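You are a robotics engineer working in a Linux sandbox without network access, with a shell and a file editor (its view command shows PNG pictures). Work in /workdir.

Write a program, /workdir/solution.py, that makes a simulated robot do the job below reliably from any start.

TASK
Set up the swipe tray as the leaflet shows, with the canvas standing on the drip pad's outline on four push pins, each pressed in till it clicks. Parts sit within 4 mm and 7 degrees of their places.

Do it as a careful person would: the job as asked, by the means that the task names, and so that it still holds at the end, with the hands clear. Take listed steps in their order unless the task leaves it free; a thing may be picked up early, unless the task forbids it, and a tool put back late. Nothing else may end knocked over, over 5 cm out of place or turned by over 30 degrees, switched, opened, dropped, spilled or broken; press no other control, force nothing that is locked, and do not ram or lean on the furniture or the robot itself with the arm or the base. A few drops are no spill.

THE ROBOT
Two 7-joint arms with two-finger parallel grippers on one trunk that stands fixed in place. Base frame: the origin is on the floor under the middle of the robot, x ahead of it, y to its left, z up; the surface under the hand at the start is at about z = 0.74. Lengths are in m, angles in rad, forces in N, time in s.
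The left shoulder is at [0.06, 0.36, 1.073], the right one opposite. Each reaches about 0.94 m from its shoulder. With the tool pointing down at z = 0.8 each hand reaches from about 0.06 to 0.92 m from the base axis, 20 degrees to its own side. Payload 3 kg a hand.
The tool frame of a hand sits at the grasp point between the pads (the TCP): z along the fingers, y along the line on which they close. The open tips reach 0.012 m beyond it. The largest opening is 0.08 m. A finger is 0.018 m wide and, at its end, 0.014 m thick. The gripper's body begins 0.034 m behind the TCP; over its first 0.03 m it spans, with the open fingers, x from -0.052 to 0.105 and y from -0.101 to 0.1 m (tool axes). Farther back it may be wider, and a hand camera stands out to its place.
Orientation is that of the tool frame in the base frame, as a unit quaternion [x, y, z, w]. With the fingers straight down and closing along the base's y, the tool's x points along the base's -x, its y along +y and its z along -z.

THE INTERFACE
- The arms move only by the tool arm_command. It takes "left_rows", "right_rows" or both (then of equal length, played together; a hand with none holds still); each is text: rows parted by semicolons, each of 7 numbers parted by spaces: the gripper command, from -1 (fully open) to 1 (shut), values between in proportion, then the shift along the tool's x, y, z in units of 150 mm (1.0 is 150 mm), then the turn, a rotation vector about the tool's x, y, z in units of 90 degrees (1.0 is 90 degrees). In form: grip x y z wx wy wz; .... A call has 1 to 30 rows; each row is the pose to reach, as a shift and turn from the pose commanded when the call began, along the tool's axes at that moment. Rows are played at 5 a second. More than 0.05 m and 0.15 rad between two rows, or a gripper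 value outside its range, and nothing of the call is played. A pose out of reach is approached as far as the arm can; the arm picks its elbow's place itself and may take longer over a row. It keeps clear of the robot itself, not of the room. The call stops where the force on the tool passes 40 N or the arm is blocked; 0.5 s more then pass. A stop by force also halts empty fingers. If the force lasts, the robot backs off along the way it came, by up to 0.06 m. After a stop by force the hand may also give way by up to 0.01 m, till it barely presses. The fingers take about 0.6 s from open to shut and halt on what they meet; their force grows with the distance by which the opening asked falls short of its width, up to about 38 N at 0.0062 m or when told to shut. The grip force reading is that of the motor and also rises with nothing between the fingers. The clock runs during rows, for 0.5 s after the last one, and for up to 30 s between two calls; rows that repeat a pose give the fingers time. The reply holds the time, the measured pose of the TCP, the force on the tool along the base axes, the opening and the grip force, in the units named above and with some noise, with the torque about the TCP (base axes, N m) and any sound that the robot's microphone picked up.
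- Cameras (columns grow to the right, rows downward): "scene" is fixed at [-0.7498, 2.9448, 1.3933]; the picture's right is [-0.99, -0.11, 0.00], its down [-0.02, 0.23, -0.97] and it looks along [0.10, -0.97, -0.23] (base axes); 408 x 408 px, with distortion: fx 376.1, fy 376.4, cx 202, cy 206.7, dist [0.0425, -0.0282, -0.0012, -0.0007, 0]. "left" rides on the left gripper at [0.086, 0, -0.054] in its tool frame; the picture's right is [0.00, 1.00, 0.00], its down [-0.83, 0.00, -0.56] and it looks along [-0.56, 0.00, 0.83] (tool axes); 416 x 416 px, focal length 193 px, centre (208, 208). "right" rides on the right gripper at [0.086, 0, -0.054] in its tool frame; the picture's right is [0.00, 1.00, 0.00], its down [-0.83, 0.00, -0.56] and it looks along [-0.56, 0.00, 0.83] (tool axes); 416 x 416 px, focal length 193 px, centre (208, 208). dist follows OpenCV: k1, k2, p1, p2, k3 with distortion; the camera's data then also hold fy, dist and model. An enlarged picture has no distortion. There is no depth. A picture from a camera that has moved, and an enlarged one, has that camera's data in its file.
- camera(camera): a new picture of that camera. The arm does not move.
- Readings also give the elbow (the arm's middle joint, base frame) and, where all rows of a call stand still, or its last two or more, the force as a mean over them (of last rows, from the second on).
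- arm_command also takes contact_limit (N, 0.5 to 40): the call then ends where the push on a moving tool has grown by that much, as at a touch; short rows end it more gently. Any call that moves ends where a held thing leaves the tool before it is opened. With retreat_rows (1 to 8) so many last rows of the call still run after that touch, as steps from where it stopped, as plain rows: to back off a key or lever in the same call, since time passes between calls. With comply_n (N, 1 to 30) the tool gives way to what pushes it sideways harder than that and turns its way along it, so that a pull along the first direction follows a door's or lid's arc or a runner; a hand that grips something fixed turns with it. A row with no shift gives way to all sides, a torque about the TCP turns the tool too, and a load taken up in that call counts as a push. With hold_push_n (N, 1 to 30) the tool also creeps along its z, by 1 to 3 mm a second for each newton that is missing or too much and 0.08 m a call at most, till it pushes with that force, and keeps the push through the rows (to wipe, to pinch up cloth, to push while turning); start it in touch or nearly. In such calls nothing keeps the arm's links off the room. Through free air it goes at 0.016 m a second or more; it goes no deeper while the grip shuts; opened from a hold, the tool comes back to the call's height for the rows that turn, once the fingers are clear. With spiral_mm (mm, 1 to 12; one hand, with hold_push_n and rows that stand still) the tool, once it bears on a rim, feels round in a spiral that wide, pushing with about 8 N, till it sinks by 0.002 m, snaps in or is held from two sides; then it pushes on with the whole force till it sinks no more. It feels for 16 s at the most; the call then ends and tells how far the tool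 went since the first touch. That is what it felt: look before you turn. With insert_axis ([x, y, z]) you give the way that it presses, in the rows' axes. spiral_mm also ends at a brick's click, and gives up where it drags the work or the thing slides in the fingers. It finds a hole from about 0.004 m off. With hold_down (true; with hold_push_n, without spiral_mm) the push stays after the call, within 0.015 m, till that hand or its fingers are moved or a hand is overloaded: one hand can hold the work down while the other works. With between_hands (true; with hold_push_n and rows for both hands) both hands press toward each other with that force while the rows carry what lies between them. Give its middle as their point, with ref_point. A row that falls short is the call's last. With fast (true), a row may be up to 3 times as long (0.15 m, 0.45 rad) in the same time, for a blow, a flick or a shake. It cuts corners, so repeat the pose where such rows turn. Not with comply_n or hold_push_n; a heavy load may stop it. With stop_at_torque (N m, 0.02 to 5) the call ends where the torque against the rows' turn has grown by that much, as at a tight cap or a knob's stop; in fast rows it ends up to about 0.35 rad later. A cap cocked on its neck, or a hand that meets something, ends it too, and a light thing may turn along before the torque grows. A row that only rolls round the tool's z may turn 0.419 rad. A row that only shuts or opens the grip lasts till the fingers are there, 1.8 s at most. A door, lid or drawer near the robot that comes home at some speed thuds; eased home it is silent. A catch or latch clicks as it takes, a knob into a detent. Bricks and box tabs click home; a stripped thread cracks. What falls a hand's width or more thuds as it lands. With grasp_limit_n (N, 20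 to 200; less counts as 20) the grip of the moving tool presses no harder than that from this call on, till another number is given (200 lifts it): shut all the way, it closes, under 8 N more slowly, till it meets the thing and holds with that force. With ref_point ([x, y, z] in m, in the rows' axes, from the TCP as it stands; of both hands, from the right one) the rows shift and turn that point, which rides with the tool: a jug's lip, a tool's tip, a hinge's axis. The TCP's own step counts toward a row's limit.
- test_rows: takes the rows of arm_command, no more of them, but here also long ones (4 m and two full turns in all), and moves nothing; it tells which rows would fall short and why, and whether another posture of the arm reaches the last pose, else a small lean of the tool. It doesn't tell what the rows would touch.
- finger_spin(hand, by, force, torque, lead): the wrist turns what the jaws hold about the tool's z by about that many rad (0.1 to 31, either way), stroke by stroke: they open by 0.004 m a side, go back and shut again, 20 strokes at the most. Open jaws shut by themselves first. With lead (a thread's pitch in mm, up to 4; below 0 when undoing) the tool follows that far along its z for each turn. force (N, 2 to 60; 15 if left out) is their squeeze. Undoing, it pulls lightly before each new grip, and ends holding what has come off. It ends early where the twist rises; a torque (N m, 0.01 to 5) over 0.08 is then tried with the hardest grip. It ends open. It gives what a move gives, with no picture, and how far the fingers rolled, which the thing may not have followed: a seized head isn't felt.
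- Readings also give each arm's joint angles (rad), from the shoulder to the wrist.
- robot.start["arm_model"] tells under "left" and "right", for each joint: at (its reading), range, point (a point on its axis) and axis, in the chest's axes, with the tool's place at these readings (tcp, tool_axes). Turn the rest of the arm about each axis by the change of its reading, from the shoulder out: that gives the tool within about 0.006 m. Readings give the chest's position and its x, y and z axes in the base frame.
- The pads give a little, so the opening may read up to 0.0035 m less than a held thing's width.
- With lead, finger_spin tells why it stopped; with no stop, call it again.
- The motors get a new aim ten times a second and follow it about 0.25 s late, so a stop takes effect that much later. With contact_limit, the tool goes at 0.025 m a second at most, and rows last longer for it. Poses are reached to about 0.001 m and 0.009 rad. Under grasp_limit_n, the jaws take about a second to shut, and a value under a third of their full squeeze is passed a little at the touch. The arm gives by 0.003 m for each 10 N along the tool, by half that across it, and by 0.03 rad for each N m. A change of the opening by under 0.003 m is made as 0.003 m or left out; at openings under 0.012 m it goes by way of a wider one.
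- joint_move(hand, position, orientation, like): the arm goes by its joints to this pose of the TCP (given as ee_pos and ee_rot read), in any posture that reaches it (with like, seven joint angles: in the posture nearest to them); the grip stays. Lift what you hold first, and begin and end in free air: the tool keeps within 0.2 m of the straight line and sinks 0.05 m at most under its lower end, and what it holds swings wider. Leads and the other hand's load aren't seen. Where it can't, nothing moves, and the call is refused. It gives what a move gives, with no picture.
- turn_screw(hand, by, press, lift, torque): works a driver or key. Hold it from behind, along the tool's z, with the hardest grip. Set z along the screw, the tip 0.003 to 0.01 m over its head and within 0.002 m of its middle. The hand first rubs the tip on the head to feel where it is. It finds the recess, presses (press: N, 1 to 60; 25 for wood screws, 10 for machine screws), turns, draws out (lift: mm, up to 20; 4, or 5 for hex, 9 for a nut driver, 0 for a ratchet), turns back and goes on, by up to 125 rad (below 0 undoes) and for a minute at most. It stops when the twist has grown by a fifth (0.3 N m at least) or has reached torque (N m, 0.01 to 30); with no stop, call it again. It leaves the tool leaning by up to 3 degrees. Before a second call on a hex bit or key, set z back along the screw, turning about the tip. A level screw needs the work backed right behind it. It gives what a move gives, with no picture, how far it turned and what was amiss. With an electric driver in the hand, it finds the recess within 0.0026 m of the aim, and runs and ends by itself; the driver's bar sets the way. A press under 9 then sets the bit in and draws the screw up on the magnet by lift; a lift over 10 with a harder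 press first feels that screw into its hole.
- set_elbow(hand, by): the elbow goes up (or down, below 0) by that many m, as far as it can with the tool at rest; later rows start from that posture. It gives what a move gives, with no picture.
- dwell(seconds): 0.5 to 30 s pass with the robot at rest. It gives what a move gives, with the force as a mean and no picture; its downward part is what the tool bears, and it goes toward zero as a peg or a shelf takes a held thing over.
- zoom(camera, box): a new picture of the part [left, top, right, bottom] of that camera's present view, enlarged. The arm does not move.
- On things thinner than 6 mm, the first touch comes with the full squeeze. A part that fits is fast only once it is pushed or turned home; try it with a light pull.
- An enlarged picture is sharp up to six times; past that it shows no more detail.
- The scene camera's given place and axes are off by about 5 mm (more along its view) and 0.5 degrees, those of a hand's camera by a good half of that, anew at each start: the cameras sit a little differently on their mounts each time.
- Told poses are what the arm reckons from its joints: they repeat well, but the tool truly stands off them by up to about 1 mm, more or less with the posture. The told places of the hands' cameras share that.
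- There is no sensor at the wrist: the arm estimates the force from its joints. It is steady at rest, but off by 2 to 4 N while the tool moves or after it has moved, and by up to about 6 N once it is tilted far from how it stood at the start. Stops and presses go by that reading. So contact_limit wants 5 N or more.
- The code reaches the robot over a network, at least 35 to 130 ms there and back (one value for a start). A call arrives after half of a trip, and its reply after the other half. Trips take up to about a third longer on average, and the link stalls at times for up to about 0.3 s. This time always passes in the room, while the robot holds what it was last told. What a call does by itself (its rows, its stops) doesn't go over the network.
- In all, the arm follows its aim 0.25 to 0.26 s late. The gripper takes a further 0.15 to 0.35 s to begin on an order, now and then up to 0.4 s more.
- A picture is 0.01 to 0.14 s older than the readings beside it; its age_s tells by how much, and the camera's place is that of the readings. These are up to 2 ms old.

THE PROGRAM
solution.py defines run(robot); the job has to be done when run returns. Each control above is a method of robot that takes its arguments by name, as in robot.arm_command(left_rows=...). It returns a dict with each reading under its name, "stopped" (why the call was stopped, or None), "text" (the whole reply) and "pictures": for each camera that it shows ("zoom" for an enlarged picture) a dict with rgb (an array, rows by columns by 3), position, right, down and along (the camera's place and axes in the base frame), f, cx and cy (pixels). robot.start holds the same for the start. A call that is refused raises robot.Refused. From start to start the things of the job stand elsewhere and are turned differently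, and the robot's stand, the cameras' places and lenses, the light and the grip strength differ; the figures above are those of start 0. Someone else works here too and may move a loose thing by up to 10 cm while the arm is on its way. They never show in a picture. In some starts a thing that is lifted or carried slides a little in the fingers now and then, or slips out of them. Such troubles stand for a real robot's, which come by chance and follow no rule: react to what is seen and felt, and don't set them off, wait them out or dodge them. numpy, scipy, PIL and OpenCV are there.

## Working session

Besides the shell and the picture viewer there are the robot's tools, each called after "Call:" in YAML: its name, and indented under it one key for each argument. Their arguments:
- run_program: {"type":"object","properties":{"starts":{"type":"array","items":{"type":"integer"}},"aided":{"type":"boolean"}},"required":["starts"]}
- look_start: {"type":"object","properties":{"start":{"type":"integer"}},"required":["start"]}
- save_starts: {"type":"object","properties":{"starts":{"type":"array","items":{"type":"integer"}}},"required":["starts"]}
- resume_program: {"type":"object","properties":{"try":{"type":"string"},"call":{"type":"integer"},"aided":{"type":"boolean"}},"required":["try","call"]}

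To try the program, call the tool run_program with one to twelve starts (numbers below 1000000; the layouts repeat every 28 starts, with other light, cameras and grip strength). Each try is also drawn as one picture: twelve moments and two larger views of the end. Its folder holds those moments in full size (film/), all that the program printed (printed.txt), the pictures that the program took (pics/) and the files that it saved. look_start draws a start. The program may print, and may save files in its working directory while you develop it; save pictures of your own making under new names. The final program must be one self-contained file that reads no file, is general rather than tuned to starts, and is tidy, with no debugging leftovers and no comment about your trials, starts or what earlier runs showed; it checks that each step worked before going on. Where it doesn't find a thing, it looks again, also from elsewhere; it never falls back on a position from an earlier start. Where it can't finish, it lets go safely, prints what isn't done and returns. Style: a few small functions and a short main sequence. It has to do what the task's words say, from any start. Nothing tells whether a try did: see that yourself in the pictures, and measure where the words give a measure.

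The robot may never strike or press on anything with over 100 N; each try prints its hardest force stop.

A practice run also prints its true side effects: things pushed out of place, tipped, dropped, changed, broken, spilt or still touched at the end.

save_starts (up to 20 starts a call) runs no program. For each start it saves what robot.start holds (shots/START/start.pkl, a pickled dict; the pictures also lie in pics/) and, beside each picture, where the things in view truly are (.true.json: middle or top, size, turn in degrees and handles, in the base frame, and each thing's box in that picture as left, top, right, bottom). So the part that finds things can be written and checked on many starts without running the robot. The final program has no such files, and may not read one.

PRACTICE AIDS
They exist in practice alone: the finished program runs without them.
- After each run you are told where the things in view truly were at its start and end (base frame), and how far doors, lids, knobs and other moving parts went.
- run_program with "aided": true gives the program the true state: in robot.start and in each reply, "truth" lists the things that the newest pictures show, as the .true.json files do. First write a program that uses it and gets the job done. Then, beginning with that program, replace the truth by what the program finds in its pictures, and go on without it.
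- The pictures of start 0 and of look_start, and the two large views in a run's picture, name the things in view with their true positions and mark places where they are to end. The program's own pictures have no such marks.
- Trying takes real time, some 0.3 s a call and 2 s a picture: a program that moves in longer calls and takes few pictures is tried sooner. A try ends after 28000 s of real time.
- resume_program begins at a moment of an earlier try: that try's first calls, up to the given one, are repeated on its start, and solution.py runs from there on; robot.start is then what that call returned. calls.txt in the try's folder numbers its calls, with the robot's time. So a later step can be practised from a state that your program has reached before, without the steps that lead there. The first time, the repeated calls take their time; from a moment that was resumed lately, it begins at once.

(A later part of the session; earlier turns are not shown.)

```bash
        for thing in self.leaflets + self.loose + self.set:
            view.hide(apply(thing.frame, thing.model.hull))
        return view


'''+s[j:]
s=s.replace("scene.fixtures = ","scene.leaflets = ").replace("turn(Y, 40) @ DOWN)], scene.ground([]))","turn(Y, 40) @ DOWN)], scene.floor())")
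s=s.replace('''            scene.clutter = 0.13
            return''','''            scene.clutter = min(scene.clutter, 0.13)
            return''')
s=s.replace('''    offers = grid(''','''    if arm.held and arm.held.name == "canvas":
        arm = scene.right if arm is scene.left else scene.left
    offers = grid(''')
open(p,'w').write(s)
E
cat > dev/p7_handle.py <<'E'


# ---------------------------------------------------------------- looking closely

def squared(frame, across):
    """A round part's frame, spun so that its y axis lies as near as it can to across."""
    axis = frame[:3, 2]
    x = unit(np.cross(across if abs(axis @ across) < 0.9 else np.roll(across, 1), axis))
    return pose(frame[:3, 3], np.column_stack([x, np.cross(axis, x), axis]))


def close_views(scene, arms, point, radius, lean=28):
    """Two enlarged pictures of a place from different sides."""
    ground = scene.ground()
    options = grid(radius + np.array([0.14, 0.22]), range(-150, 181, 30), lean + np.array([-13, 0, 12]))
    for arm in arms:
        goals = np.array([arm.aimed(point, *option) for option in options])
        eyes = (goals @ arm.camera)[:, :3, 3]
        free = ground.clears(carried(goals, np.concatenate(hand_points(0.08))), 16, 0.02)
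        hidden = ~ground.clears(np.linspace(point, eyes, 40, axis=1)[:, 8:], 2, 0)
        postures, costs = arm.postures(goals, ground)
        costs = np.where(free, costs + 8 * options[:, 0] + np.abs(options[:, 2] - lean) / 40 + 20 * hidden, np.inf)
        costs += np.random.random(len(costs)) * 0.3 * len(scene.empty)
        sights = unit(eyes - point)
        pairs = costs[:, None] + costs + 40 * np.maximum(sights @ sights.T - 0.75, 0)
        if np.isfinite(pairs.min()):
            views = []
            for k in np.unravel_index(pairs.argmin(), pairs.shape):
                arm.travel(goals[k], postures[k], scene.use(arm))
                views.append(arm.zoom(point, radius))
            return views
    raise Trouble("there is no place to look from")


def measure(scene, thing, views):
    """Find a part near its supposed place in the views; tells whether it was seen."""
    model = thing.model
    frames = turned(thing.frame, [0] if model.round and model is not STYLUS else range(-12, 13, 3))
    if model.radius < 0.04:
        frames += [pose(thing.place, attitude[:3, :3]) for attitude in (np.eye(4), *model.attitudes)]
    frame, agreement = locate(model, frames, cube(3, 5, 2), views)
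    note('inspect', thing.name, frame, agreement, frame[:3, 3] - thing.place, views=views, model=model)
    if agreement > 0.45:
        level = unit(np.cross(Z, frame[:3, 2])) if angle(frame[:3, 2], Z) % 175 > 5 else Y
        thing.frame = squared(frame, level) if model.round else frame
    return agreement > 0.45


def inspect(scene, thing):
    """Measure a part, and its near neighbours, from close by."""
    radius = thing.model.radius
    views = close_views(scene, scene.arms_for(thing), thing.place, radius + 0.035)
    if not measure(scene, thing, views):
        scene.empty.append(thing.place)
        if thing in scene.set:
            scene.set.remove(thing)
        raise Trouble(f"the {thing.name} is not where it was")
    for other in scene.loose:
        if other is not thing and other.model is PIN and np.linalg.norm(other.place - thing.place) < radius + 0.035:
            measure(scene, other, views)
    return views


def confirm(thing, view):
    """Make sure by one picture that a part has not been moved; gives the frame at which it shows."""
    frame, agreement = fit(thing.model, thing.frame, [view], (2, 1.5) + FINE, FLAT)
    note('confirm', thing.name, frame, agreement, frame[:3, 3] - thing.place, views=[view], model=thing.model)
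    if agreement < 0.35 or np.linalg.norm(frame[:3, 3] - thing.place) > 0.004:
        raise Trouble(f"the {thing.name} has been moved")
    return frame


def weigh_up(arm):
    """Measure how the part lies in the fingers."""
    thing, model = arm.held, arm.held.model
    if arm.width < 0.002:
        raise Trouble(f"the {thing.name} has slipped out")
    view = arm.zoom(thing.place, model.radius + 0.012)
    frame, agreement = locate(model, [thing.frame], cube(3, 1), [view])
    if agreement < 0.5:
        pivot = arm.tool[:3, 3]
        swung = [pose(pivot, turn(axis, by)) @ pose(-pivot) @ thing.frame
                 for axis in arm.tool[:3, 1:3].T for by in range(-40, 41, 8)]
        frame, agreement = best_of([(frame, agreement), locate(model, swung, cube(3, 3), [view])])
    note('in hand', thing.name, inverse(arm.tool) @ frame, agreement, untwist(inverse(thing.frame) @ frame), arm.width, views=[view], model=model, frame=frame)
    if agreement > 0.3:
        arm.take(thing, squared(frame, arm.tool[:3, 1]) if model.round else frame)


# ---------------------------------------------------------------- picking and placing

def set_down(scene, arm, goal):
    """Lower the held part to its goal."""
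    tool = goal @ inverse(arm.hold)
    arm.move(shifted(tool, 0.0003 * Z), contact_limit=8)
    note('down', arm.tool[:3, 3] - tool[:3, 3], arm.force / 1000)
    if arm.tool[2, 3] > tool[2, 3] + 0.003:
        raise Trouble(f"the {arm.held.name} has met something on its way down")


class Seat:
    """Where a part may be put: its frames on a base, how far the hand may lean there, and how it goes in."""

    def __init__(self, base, model, frames, lean=70, put=set_down):
        self.base, self.lean, self.put = base, lean, put
        self.frames = (np.reshape(frames, (-1, 1, 4, 4)) @ model.spins).reshape(-1, 4, 4)

    @property
    def goals(self):
        return self.base.frame @ self.frames

    def bears(self, thing, metres=0.0033, degrees=5):
        """Whether the part sits here."""
        off = inverse(thing.frame) @ self.goals
        cosines = off[:, 2, 2] if thing.model.round else np.trace(off[:, :3, :3], axis1=1, axis2=2) / 2 - 0.5
        return np.any((np.linalg.norm(off[:, :3, 3], axis=1) < metres) & (cosines > np.cos(np.radians(degrees))))


def leaning(tools):
    """How far each tool pose leans from straight down (degrees), and what that costs."""
    leans, rolls = np.degrees(np.arccos(np.clip(-tools[..., 2, 2], -1, 1))), np.abs(tools[..., 2, 1])
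    return leans, np.where(rolls < 0.3, (leans / 40) ** 2 + 3 * rolls, np.inf)


def appraise(arm, ground, tools, widths, lean=70, efforts=0):
    """For tool poses round a part: the cost (endless where it won't do), the posture and the fingers' margin."""
    leans, costs = leaning(tools)
    costs = np.where(leans < lean, costs + efforts, np.inf)
    room, postures = np.zeros(len(tools), int), np.zeros((len(tools), 7))
    possible = np.isfinite(costs)
    room[possible] = ground.room(tools[possible], np.broadcast_to(widths, len(tools))[possible])
    costs = np.where(room > 0, costs + 3 / np.maximum(room, 1), np.inf)
    order = np.argsort(costs)[:np.isfinite(costs).sum()]
    total = np.full(len(tools), np.inf)
    for first in range(0, len(order), 100):
        batch = order[first:first + 100]
        if first and total.min() < costs[batch[0]] + 0.5:
            break
        postures[batch], strain = arm.postures(tools[batch], ground)
        total[batch] = costs[batch] + strain
    return total, postures, room


def plan(scene, ground, arm, thing, seat, allowed):
    """The cheapest allowed grasp that also lets the part be put on the seat: cost, pose, posture, width, margin."""
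    model, goals = thing.model, seat.goals
    leans, ahead = leaning(goals[::len(goals) // 300 * 2 + 1, None] @ model.grasps[allowed])
    ahead = np.where(leans < seat.lean, ahead, np.inf).min(0)
    which = np.tile(np.flatnonzero(allowed), len(model.spins))
    ahead = np.tile(ahead, len(model.spins))
    tools = (thing.frame @ model.spins[:, None] @ model.grasps[allowed]).reshape(-1, 4, 4)
    efforts = model.efforts[which] + ahead
    for tool in scene.spurned:
        efforts = efforts + 3 * (np.abs(tools - tool) * [1, 1, 1, 40] < 0.25).all((1, 2))
    best = (np.inf,)
    for _ in range(12):
        costs, postures, room = appraise(arm, ground, tools, model.widths[which], efforts=efforts)
        for k in np.argsort(costs)[:6]:
            if costs[k] + 0.5 >= best[0]:
                return best
            grasp, width = model.grasps[which[k]], model.widths[which[k]]
            cost = costs[k] - ahead[k] + appraise(arm, ground, goals @ grasp, width, seat.lean)[0].min()
            best = min(best, (cost, tools[k], postures[k], width, room[k]), key=lambda option: option[0])
            efforts[which == which[k]] = np.inf
    return best


def pick(scene, arm, thing, tool, posture, width, room):
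    model = thing.model
    scene.spurned.append(tool)
    arm.travel(shifted(tool, model.hover), posture, scene.use(arm))
    arm.grip(opening_for(width, room))
    confirm(thing, arm.zoom(thing.place, model.radius + 0.01))
    arm.reach(tool, contact_limit=10)
    arm.grip(0, grasp_limit_n=model.squeeze)
    note('gripped', arm.side, thing.name, arm.tool, inverse(arm.tool) @ thing.frame, width, arm.width, room)
    if not max(0.002, width - 0.014) < arm.width < width + 0.004:
        raise Trouble(f"the fingers missed the {thing.name}")
    arm.take(thing, thing.frame)
    arm.reach(shifted(tool, model.hover))
    weigh_up(arm)
    scene.spurned.pop()


def base_is_there(scene, arm, base, goal):
    """From above a goal, measure its base anew; tells whether that lay still."""
    if base is not scene.board:
        view = arm.zoom(goal[:3, 3], 0.06)
        view.hide(apply(arm.held.frame, arm.held.model.hull))
        base.frame = confirm(base, view)
        return True
    old, view = base.frame, scene.mask(arm.look())
    frame, agreement = fit(BOARD, old, [view], (5, 3, 2, 1.5), FLAT)
    shift = apply(frame @ inverse(old), goal[:3, 3]) - goal[:3, 3]
    note('base', frame, agreement, shift, views=[view], model=BOARD)
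    if agreement > 0.45 and np.linalg.norm(shift) < 0.004:
        base.frame = frame
        return True
    return False


def deliver(scene, arm, seat):
    """Carry the held part to a seat, put it in and let go."""
    thing, doubted = arm.held, False
    for _ in range(4):
        ground, hold = scene.use(arm), arm.hold
        tools = seat.goals @ inverse(hold)
        costs, postures, room = appraise(arm, ground, tools, arm.width + 0.002, seat.lean)
        best = costs.argmin()
        if not np.isfinite(costs[best]):
            raise Trouble(f"the {thing.name} cannot be put down as it is held")
        arm.travel(shifted(tools[best], thing.model.hover), postures[best], ground)
        weigh_up(arm)
        if not base_is_there(scene, arm, seat.base, seat.goals[best]) and not doubted:
            find_board(scene, arm)
            doubted = True
        elif angle(hold[:3, 2], arm.hold[:3, 2]) < 5 and np.linalg.norm(hold[:3, 3] - arm.hold[:3, 3]) < 0.005:
            goal = seat.goals[best]
            if thing.model.round:
                goal = squared(goal, thing.frame[:3, 1])
            arm.reach(shifted(goal @ inverse(arm.hold), thing.model.hover))
            note('over', goal, arm.tool, room[best])
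            seat.put(scene, arm, goal)
            arm.held = None
            arm.grip(opening_for(arm.width + 0.002, room[best]))
            return arm.reach(shifted(arm.tool, thing.model.hover))
    raise Trouble(f"the {thing.name} does not keep still")


def rests(scene, thing, tilt, seat=None):
    """Free places for a part at a tilt; given a seat, those from which it can be lifted straight into that."""
    model = thing.model
    ground = scene.floor([other for other in scene.standing() if other is not thing])
    spots = [*[(x, y, BOARD_TOP) for x in (-55, 0, 55, 110) for y in (-355, -300, -245, 245, 300, 355)],
             *[(x, y, 0) for x in (-40, 40) for y in (-60, 0, 60)]]
    disc = np.concatenate([ring(part * (model.radius + 0.012), 0.002, 40)[0] for part in (0, 0.3, 0.6, 1)])
    spots = [spot for spot in spots if ground.clears(scene.at(*spot) + disc, 8, 0)]
    spots = sorted(spots, key=lambda spot: np.linalg.norm(scene.at(*spot) - thing.place))
    frames = np.array([shifted(frame, mm(*spot)) for spot in spots[:4 if tilt else None]
                       for frame in model.resting(tilt, 30)]).reshape(-1, 4, 4)
    if seat and len(frames):
        grasp, width = model.grasps[0], model.widths[0]
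        arm = min(scene.arms_for(thing), key=lambda arm: appraise(arm, ground, seat.goals @ grasp, width)[0].min())
        costs = np.array([appraise(arm, ground, scene.board.frame @ frame @ model.spins @ grasp, width)[0].min()
                          for frame in frames])
        frames = frames[costs < costs.min() + 0.7]
    return Seat(scene.board, model, frames)


def routes(scene, thing, seat):
    """The seat, then the rests by way of which a part can get there, each with the grasps that it allows."""
    model = thing.model
    yield seat, model.firm
    if thing.name != "canvas":
        if len(model.tilts) > 1:
            yield rests(scene, thing, model.tilts[0], seat), model.firm
        else:
            yield Seat(scene.board, model, model.perches), model.firm
        yield rests(scene, thing, min(model.tilts, key=lambda tilt: abs(tilt - 90))), np.full(len(model.firm), True)


def advance(scene, thing, seat, toll):
    """Move a part once: to its seat, or else to a rest on the way. Each detour costs the toll."""
    if not scene.holder(thing):
        ground, best = scene.ground(), (np.inf,)
        for rank, (goal, allowed) in enumerate(routes(scene, thing, seat)):
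            for extra, arm in enumerate(scene.arms_for(thing)):
                if len(goal.frames) and rank * toll + extra + 3 < best[0]:
                    cost, *grasp = plan(scene, ground, arm, thing, goal, allowed)
                    note('plan', thing.name, rank, arm.side, cost)
                    best = min(best, (cost + rank * toll + extra, arm, grasp, rank), key=lambda option: option[0])
            if best[0] < (rank + 1) * toll + 3:
                break
        if not np.isfinite(best[0]):
            raise Trouble(f"the {thing.name} cannot be gripped where it lies")
        pick(scene, best[1], thing, *best[2])
    arm, ground = scene.holder(thing), scene.ground()
    for goal, _ in routes(scene, thing, seat):
        if np.isfinite(appraise(arm, ground, goal.goals @ inverse(arm.hold), arm.width + 0.002, goal.lean)[0]).any():
            return deliver(scene, arm, goal)
    raise Trouble(f"the {thing.name} cannot be put down as it is held")


def install(scene, thing, seat, **tolerance):
    """Move a part until it is seen to sit on its seat."""
    for moves in range(1, 7):
        if not scene.holder(thing):
            inspect(scene, thing)
            if seat.bears(thing, **tolerance):
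                return
        advance(scene, thing, seat, 4 * moves)
        if thing not in scene.loose + scene.set:
            return
    raise Trouble(f"the {thing.name} does not come to sit")
E
python3 - <<'E'
p='/workdir/dev/p4_arm.py'; s=open(p).read()
s=s.replace('''    def swing(self''','''    def take(self, thing, frame):
        """Note that a thing rides in the fingers, now at that frame."""
        self.held, self.hold, thing.frame = thing, inverse(self.tool) @ frame, frame

    def swing(self''')
open(p,'w').write(s)
E
cat > dev/p8_steps.py <<'E'


# ---------------------------------------------------------------- the pins

def lay_canvas(scene):
    """Have the canvas lie face down on the pad, which bears all its corners."""
    canvas = scene.find("canvas")
    seat = Seat(scene.board, canvas.model, turned(pose(mm(0, 0, 8.5)), (-90, 90)), lean=15)
    install(scene, canvas, seat, metres=0.012, degrees=8)
    return canvas


def push_till_click(arm):
    """Push down in small steps until a click is heard or the force is high, then take the load off."""
    arm.clicked = False
    free = arm.force[2]
    for _ in range(14):
        if arm.clicked or abs(arm.force[2]) > 31 or arm.move(shifted(arm.tool, -0.0015 * Z)):
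            break
        note('   push', arm.tool[2, 3], arm.force / 1000)
    for _ in range(3):
        if abs(arm.force[2]) > 5:
            arm.move(shifted(arm.tool, abs(arm.force[2]) * 0.00027 * Z))
    note('   eased', arm.tool[2, 3], arm.force / 1000, arm.clicked)
    return arm.clicked


def press_in(scene, arm, goal):
    """Feel the held pin into its hole and press it home; from then on it belongs to the canvas."""
    canvas, tool = scene.find("canvas"), goal @ inverse(arm.hold)
    aim = np.zeros(3)
    for _ in range(5):
        arm.move(shifted(tool, aim + 0.016 * Z))
        arm.move(shifted(tool, aim + 0.012 * Z))
        free = arm.force
        arm.move(shifted(tool, aim + 0.002 * Z), step=0.002, contact_limit=12)
        note('feel', aim, arm.tool[:3, 3] - tool[:3, 3], (arm.force - free) / 1000)
        if arm.tool[2, 3] < tool[2, 3] + 0.0077:
            break
        aim += 0.001 * unit((arm.force - free) * [1, 1, 0])
    else:
        raise Trouble("the pin does not find its hole")
    hole = min(HOLES, key=lambda hole: np.linalg.norm(apply(canvas.frame, mm(*hole, 20)) - goal[:3, 3]))
    if not push_till_click(arm):
        scene.unclicked.append(hole)
    scene.loose.remove(arm.held)
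    scene.pinned = tuple(sorted((*scene.pinned, hole)))
    canvas.model = canvas_model(scene.pinned)


def press_home(scene, canvas, hole):
    """Press once more, with the shut fingers, on a pin that has not clicked."""
    arm, top = scene.left, apply(canvas.frame, mm(*hole, 31.5 + 11))
    arm.go(turned(pose(top + 0.04 * Z, DOWN), range(0, 360, 30)), scene.use(arm))
    arm.grip(0, grasp_limit_n=200)
    arm.move(shifted(arm.tool, -0.04 * Z), contact_limit=8)
    if push_till_click(arm) or arm.tool[2, 3] < top[2] + 0.001:
        scene.unclicked.remove(hole)
    arm.reach(shifted(arm.tool, 0.05 * Z))


def pin_canvas(scene):
    """Press pins into the canvas until each corner has one that has clicked."""
    for _ in range(2 * len(HOLES)):
        held = [pin for pin in scene.named("pin") if scene.holder(pin)]
        canvas = scene.find("canvas") if held else lay_canvas(scene)
        if scene.unclicked and not held:
            press_home(scene, canvas, scene.unclicked[0])
        elif len(scene.pinned) < len(HOLES):
            seats = [pose(mm(*hole, 20)) for hole in HOLES if hole not in scene.pinned]
            pin = min(held or scene.named("pin") or [scene.find("pin")], key=lambda pin: pin.tilt)
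            install(scene, pin, Seat(canvas, PIN, seats, lean=13, put=press_in))
        else:
            return
    raise Trouble("a pin does not click")


# ---------------------------------------------------------------- turning the canvas over

def thickness_grip(side, flip):
    """The right hand's pose in a level canvas's place, on its -y bar between the pins and clear of the tube."""
    return pose(mm(35.5 * side, -95.5, 0), np.column_stack([flip * X, -flip * Z, Y]))


def tipped(degrees):
    """The move, in the board's frame, that tips the standing canvas up about the far rim of its +y pins."""
    pivot = mm(0, 97.5, 1.15)
    return pose(pivot * [1, 1, 0], turn(X, -degrees)) @ pose(-pivot)


def spatula_path(grip, flip):
    """Poses that lower the tipped canvas on the lower finger of the open hand and draw that out from under it."""
    path = []
    for degrees, pitch, along in np.linspace((15.8, 25, -3.5), (-0.5, 45, 6), 24):
        edge = apply(tipped(degrees), (grip[0, 3], -0.1015, 0.023))
        axes = turn(X, -pitch) @ grip[:3, :3]
        path.append(pose(edge - axes @ mm(0, 40 * flip, along), axes))
    return path + [shifted(path[-1], mm(0, -8 * k, 6 * k)) for k in (0.5, 1, 2, 3)]


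def hand_over(scene, canvas):
    """The left hand lifts the canvas, and the right one takes it across its thickness."""
    left, right, ground = scene.left, scene.right, scene.use(scene.left)
    air = scene.board.frame @ pose(mm(0, 0, 200))
    options = list(itertools.product((-1, 1), (-1, 1)))
    takes = np.array([air @ thickness_grip(side, flip) for side, flip in options])
    lays = np.array([scene.board.frame @ spatula_path(thickness_grip(-side, -flip), -flip)[-5] for side, flip in options])
    postures, costs = right.postures(takes, ground)
    best = np.argmin(costs + right.postures(lays, ground)[1])
    note('takes', costs, right.postures(lays, ground)[1], postures[best] / 1000)
    seat = Seat(scene.board, canvas.model, turned(pose(mm(0, 0, 200)), (-90, 90)), lean=15)
    allowed = apply(inverse(air) @ canvas.frame, canvas.model.grasps[:, :3, 3])[:, 1] > 0.06
    cost, *grasp = plan(scene, ground, left, canvas, seat, allowed)
    if not np.isfinite(cost + costs[best]):
        raise Trouble("the canvas cannot be handed over")
    pick(scene, left, canvas, *grasp)
    goal = min(seat.goals, key=lambda goal: angle(goal[:3, 0], canvas.frame[:3, 0]))
    left.reach(goal @ inverse(left.hold))
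    right.grip(0.08)
    right.travel(takes[best] @ pose(mm(0, 0, -80)), postures[best], scene.floor(scene.loose + scene.set))
    weigh_up(left)
    take = canvas.frame @ inverse(goal) @ takes[best]
    note('weight', left.robot.dwell(seconds=1)['left_wrist_force'], views=[right.look()])
    right.reach(take, contact_limit=10)
    right.grip(0, grasp_limit_n=200)
    note('taken', right.width, left.force / 1000, right.force / 1000, views=[right.look(), left.look()])
    if not 0.012 < right.width < 0.02:
        raise Trouble("the right hand missed the canvas")
    right.take(canvas, canvas.frame)
    left.held = None
    left.grip(0.045)
    left.reach(shifted(left.tool, 0.06 * Z))


def stand_up(scene, canvas):
    """Roll the canvas face up in the right hand and let it down onto its pins."""
    left, right = scene.left, scene.right
    watch = [left.aimed(canvas.place, 0.42, yaw, 35) for yaw in (-80, -60, -45)]
    left.go(watch, scene.floor(scene.loose + scene.set), np.arange(3))
    if canvas.tilt < 90:
        sense = 1 if right.posture[6] < np.mean([right.chain.low[6], right.chain.high[6]]) else -1
        note('roll', right.posture / 1000, sense)
        right.play([pose(canvas.place, turn(right.tool[:3, 2], sense * by)) @ pose(-canvas.place) @ right.tool
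                    for by in range(6, 181, 6)])
        note('rolled', right.posture / 1000, canvas.frame, right.width)
    view = left.zoom(canvas.place, 0.15)
    frame, agreement = locate(canvas.model, turned(canvas.frame, range(-9, 10, 3)), cube(3, 3, 2), [view])
    note('rolled', frame, agreement, frame[:3, 3] - canvas.place, views=[view], model=canvas.model)
    if right.width < 0.01:
        raise Trouble("the canvas has slipped out")
    if agreement > 0.3:
        right.take(canvas, frame)
    board_in(scene, scene.mask(left.look()))
    goal = min((scene.board.frame @ frame for frame in CANVAS_PLACES), key=lambda goal: angle(goal[:3, 0], canvas.frame[:3, 0]))
    grip = inverse(scene.board.frame) @ goal @ inverse(right.hold)
    flip = np.sign(grip[0, 0])
    start = scene.board.frame @ tipped(25) @ grip
    right.reach(shifted(start, 0.04 * Z))
    note('tipped', views=[left.zoom(goal[:3, 3], 0.2)])
    right.move(start, step=0.004)
    note('feet', right.force / 1000, views=[left.zoom(goal[:3, 3], 0.2)])
    right.held = None
    right.play([right.tool] * 12, np.linspace(0.019, 0.08, 12).tolist())
    note('open', right.force / 1000, views=[left.zoom(goal[:3, 3], 0.2), right.look()])
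    path = [scene.board.frame @ tool for tool in spatula_path(thickness_grip(grip[0, 3] / 0.0355, flip), flip)]
    for part in (path[:12], path[12:24], path[24:]):
        stopped = right.play(part)
        note('spatula', stopped, right.force / 1000, views=[left.zoom(goal[:3, 3], 0.2), right.look()])
    right.reach(shifted(right.tool, 0.1 * Z))
    canvas.frame = goal


CANVAS_PLACES = turned(pose(mm(0, 0, 31.5), DOWN), (-90, 90))


def nudge(scene, canvas, goal):
    """Push the side of the standing canvas that sticks out most back to its line, with both open fingers."""
    sides = [goal @ pose(mm(0, 0, -1.5), turn(Z, yaw)) @ pose(mm(half, 0, 0))
             for yaw, half in ((0, 101.5), (90, 76), (180, 101.5), (270, 76))]
    outs = [apply(inverse(side) @ canvas.frame @ inverse(goal) @ side, mm((0, -50, 0), (0, 50, 0)))[:, 0].max()
            for side in sides]
    side, out = sides[np.argmax(outs)], max(outs)
    across = apply(inverse(side), canvas.place)[1]
    tools = np.array([side @ pose((out + 0.019, across, 0), turn(Z, yaw)) for yaw in (0, 180)])
    ground = scene.ground()
    for arm in scene.arms:
        costs, postures, _ = appraise(arm, ground, tools, 0.08)
        if np.isfinite(costs.min()):
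            tool, way = tools[costs.argmin()], -side[:3, 0]
            arm.travel(shifted(tool, 0.05 * Z), postures[costs.argmin()], scene.use(arm))
            arm.grip(0.08)
            arm.reach(tool, contact_limit=10)
            arm.move(shifted(tool, (out + 0.01) * way), step=0.003, contact_limit=10)
            arm.move(shifted(arm.tool, -0.006 * way))
            canvas.frame = shifted(canvas.frame, 0.7 * out * way)
            return arm.reach(shifted(arm.tool, 0.05 * Z))
    raise Trouble("the canvas cannot be pushed to its place")


def stand_canvas(scene):
    """Have the canvas stand face up on the pad's outline."""
    canvas = scene.find("canvas")
    if scene.holder(canvas) is not scene.right and canvas.tilt < 90:
        hand_over(scene, lay_canvas(scene))
    if scene.holder(canvas):
        stand_up(scene, canvas)
    seat = Seat(scene.board, canvas.model, CANVAS_PLACES)
    for pushes in range(10):
        inspect(scene, canvas)
        if seat.bears(canvas, 0.0018 + 0.0002 * pushes, 2):
            return scene.finish(canvas)
        nudge(scene, canvas, min(seat.goals, key=lambda goal: angle(goal[:3, 0], canvas.frame[:3, 0])))
    raise Trouble("the canvas does not come to its place")


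# ---------------------------------------------------------------- the whole job

SEATS = {**{f"{colour} pot": [pose(mm(*well, TRAY_FLOOR + 22.5))] for colour, well in WELLS.items()},
         "card": turned(pose(mm(*SLOT, TRAY_FLOOR + 37.6)), (-90, 90)), "stylus": [pose(mm(*TUBE, TRAY_FLOOR + 65))]}


def put_in(scene, name):
    """Have a pot, the card or the stylus sit in its place on the tray."""
    thing = scene.find(name)
    install(scene, thing, Seat(scene.board, thing.model, SEATS[name]))
    scene.finish(thing)


def regroup(scene):
    """After a mishap: free the hands that hold nothing, lift them, and look at everything anew."""
    for arm in scene.arms:
        if arm.width < 0.002:
            arm.held = None
        if not arm.held and arm.opening < 0.002:
            arm.grip(min(arm.width + 0.012, 0.08))
        if arm.tool[2, 3] < scene.at(0, 0, 130)[2]:
            arm.move(shifted(arm.tool, 0.06 * Z))
    survey(scene)


def get_ready(scene):
    find_board(scene, scene.left)
    find_leaflets(scene)
    for arm in scene.arms:
        calibrate(scene, arm)
    survey(scene)
E
python3 - <<'E'
p='/workdir/dev/p6_scene.py'; s=open(p).read()
s=s.replace('''    def at(self, x''','''    def finish(self, thing):
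        if thing in self.loose:
            self.loose.remove(thing)
            self.set.append(thing)

    def at(self, x''')
open(p,'w').write(s)
E
cat > dev/p9_main.py <<'E'


def persist(scene, step, *arguments):
    """Do a step, starting afresh after each mishap; tells whether it was done."""
    for attempt in range(7):
        try:
            if attempt and step is not get_ready:
                regroup(scene)
            note('STEP', step.__name__, *arguments, attempt, time.process_time())
            step(scene, *arguments)
            return True
        except (Trouble, scene.left.robot.Refused) as trouble:
            note('TROUBLE', trouble)
            print(f"Trying again: {trouble}.")
    return False


def run(robot):
    robot = Counted(robot)
    scene = Scene(robot)
    steps = [(get_ready,), (pin_canvas,), (stand_canvas,), *[(put_in, name) for name in SEATS]]
    for step in steps:
        if not persist(scene, *step):
            break
    for arm in scene.arms:
        scene.park(arm)
E
dev/b.sh; grep -n "Right\|force" /dev/null; grep "pushed\|pressed" runs/014*/log.txt | cut -c1-40,180-300 | head -8
```

```text
c31    pushed stopped in row 5 (left han, 0.4, -6.2] [1.0, 0.6, -1.5] 
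c39    pushed stopped in row 5 (left han6, -0.0, -6.1] [0.6, 1.0, 0.6] 
c47    pushed stopped in row 5 (left han6, 0.2, -6.3] [1.2, 1.0, 0.2] 
c55    pushed None [-0.5, -0.4, -6.3] [2
c63    pushed None [-0.6, -0.0, -6.6] [1
c71    pushed stopped in row 5 (left han, 0.1, -6.7] [-0.8, -0.5, -1.9] 
c79    pushed None [-0.2, 0.0, -6.8] [3.
c80 pressed None [-0.8, 0.5, -0.7] [8.0,
```

```bash
cd /workdir; ls; ls dev; wc -l dev/p[0-9]*.py; cat dev/b.sh dev/dbg.py
```

```text
__pycache__
dev
pics
runs
shots
solution.py
start0
b.sh
base.py
cal0.py
dbg.py
lay.py
layouts.pkl
layouts.py
p1_core.py
p2_shapes.py
p3_sight.py
p4_arm.py
p4b_ground.py
p5_things.py
p6_scene.py
p7_handle.py
p8_steps.py
p9_main.py
stub.py
sv.py
t1.py
t2.py
t3.py
vw.py
   85 dev/p1_core.py
  102 dev/p2_shapes.py
  264 dev/p3_sight.py
  187 dev/p4_arm.py
   56 dev/p4b_ground.py
  164 dev/p5_things.py
  204 dev/p6_scene.py
  294 dev/p7_handle.py
  246 dev/p8_steps.py
   26 dev/p9_main.py
 1628 total
#!/bin/sh
cd /workdir; cat dev/p[0-9]*.py dev/dbg.py "$@" > solution.py; python3 -m py_compile solution.py


# ---- debugging aids
import pickle, time
np.set_printoptions(precision=4, suppress=True, linewidth=200)
LOG = open('log.txt', 'w')
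STORE = []
CALLS = [0]
def note(*args, views=(), model=None, frame=None):
    out = []
    for a in args:
        if isinstance(a, np.ndarray) and a.shape == (4, 4):
            if frame is None: frame = a
            out.append('[%.1f %.1f %.1f | tilt %.1f dir %.1f yaw %.1f]' % (*(a[:3, 3] * 1000), angle(a[:3, 2], Z), np.degrees(np.arctan2(a[1, 2], a[0, 2])), heading(a)))
        elif isinstance(a, np.ndarray): out.append(str(np.round(a * 1000, 1).tolist()))
        elif isinstance(a, float): out.append('%.4g' % a)
        else: out.append(str(a))
    tag = ''
    if views:
        tag = '#%d' % len(STORE)
        name = [k for k, v in globals().items() if v is model]
        STORE.append(dict(args=out, frame=frame, model=name[0] if name else None, views=[dict(vars(v), rgb=v.rgb.astype(np.uint8), blurred={}) for v in views]))
        pickle.dump(STORE[-1], open('v%03d.pkl' % (len(STORE) - 1), 'wb')); STORE[-1] = None
    print('c%d' % CALLS[0], *out, tag, file=LOG, flush=True)
class Counted:
    def __init__(self, robot): self.robot = robot; self.start = robot.start; self.Refused = robot.Refused; self.TRUTH = [robot.start.get('truth')]
    def __getattr__(self, name):
        def call(**k):
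            CALLS[0] += 1
            try: r = getattr(self.robot, name)(**k)
            except self.Refused as e:
                note('   REFUSED', name, str(e)[:200]); raise
            if r.get('truth') and r.get('pictures'): self.TRUTH.append(r['truth'])
            extra = [l for l in r['text'].split('\n') if l and 'cx and cy' not in l and not l.startswith(('left', 'right', 'chest', 'time', 'pictures'))]
            if extra: note('   ', name, extra)
            return r
        return call
```

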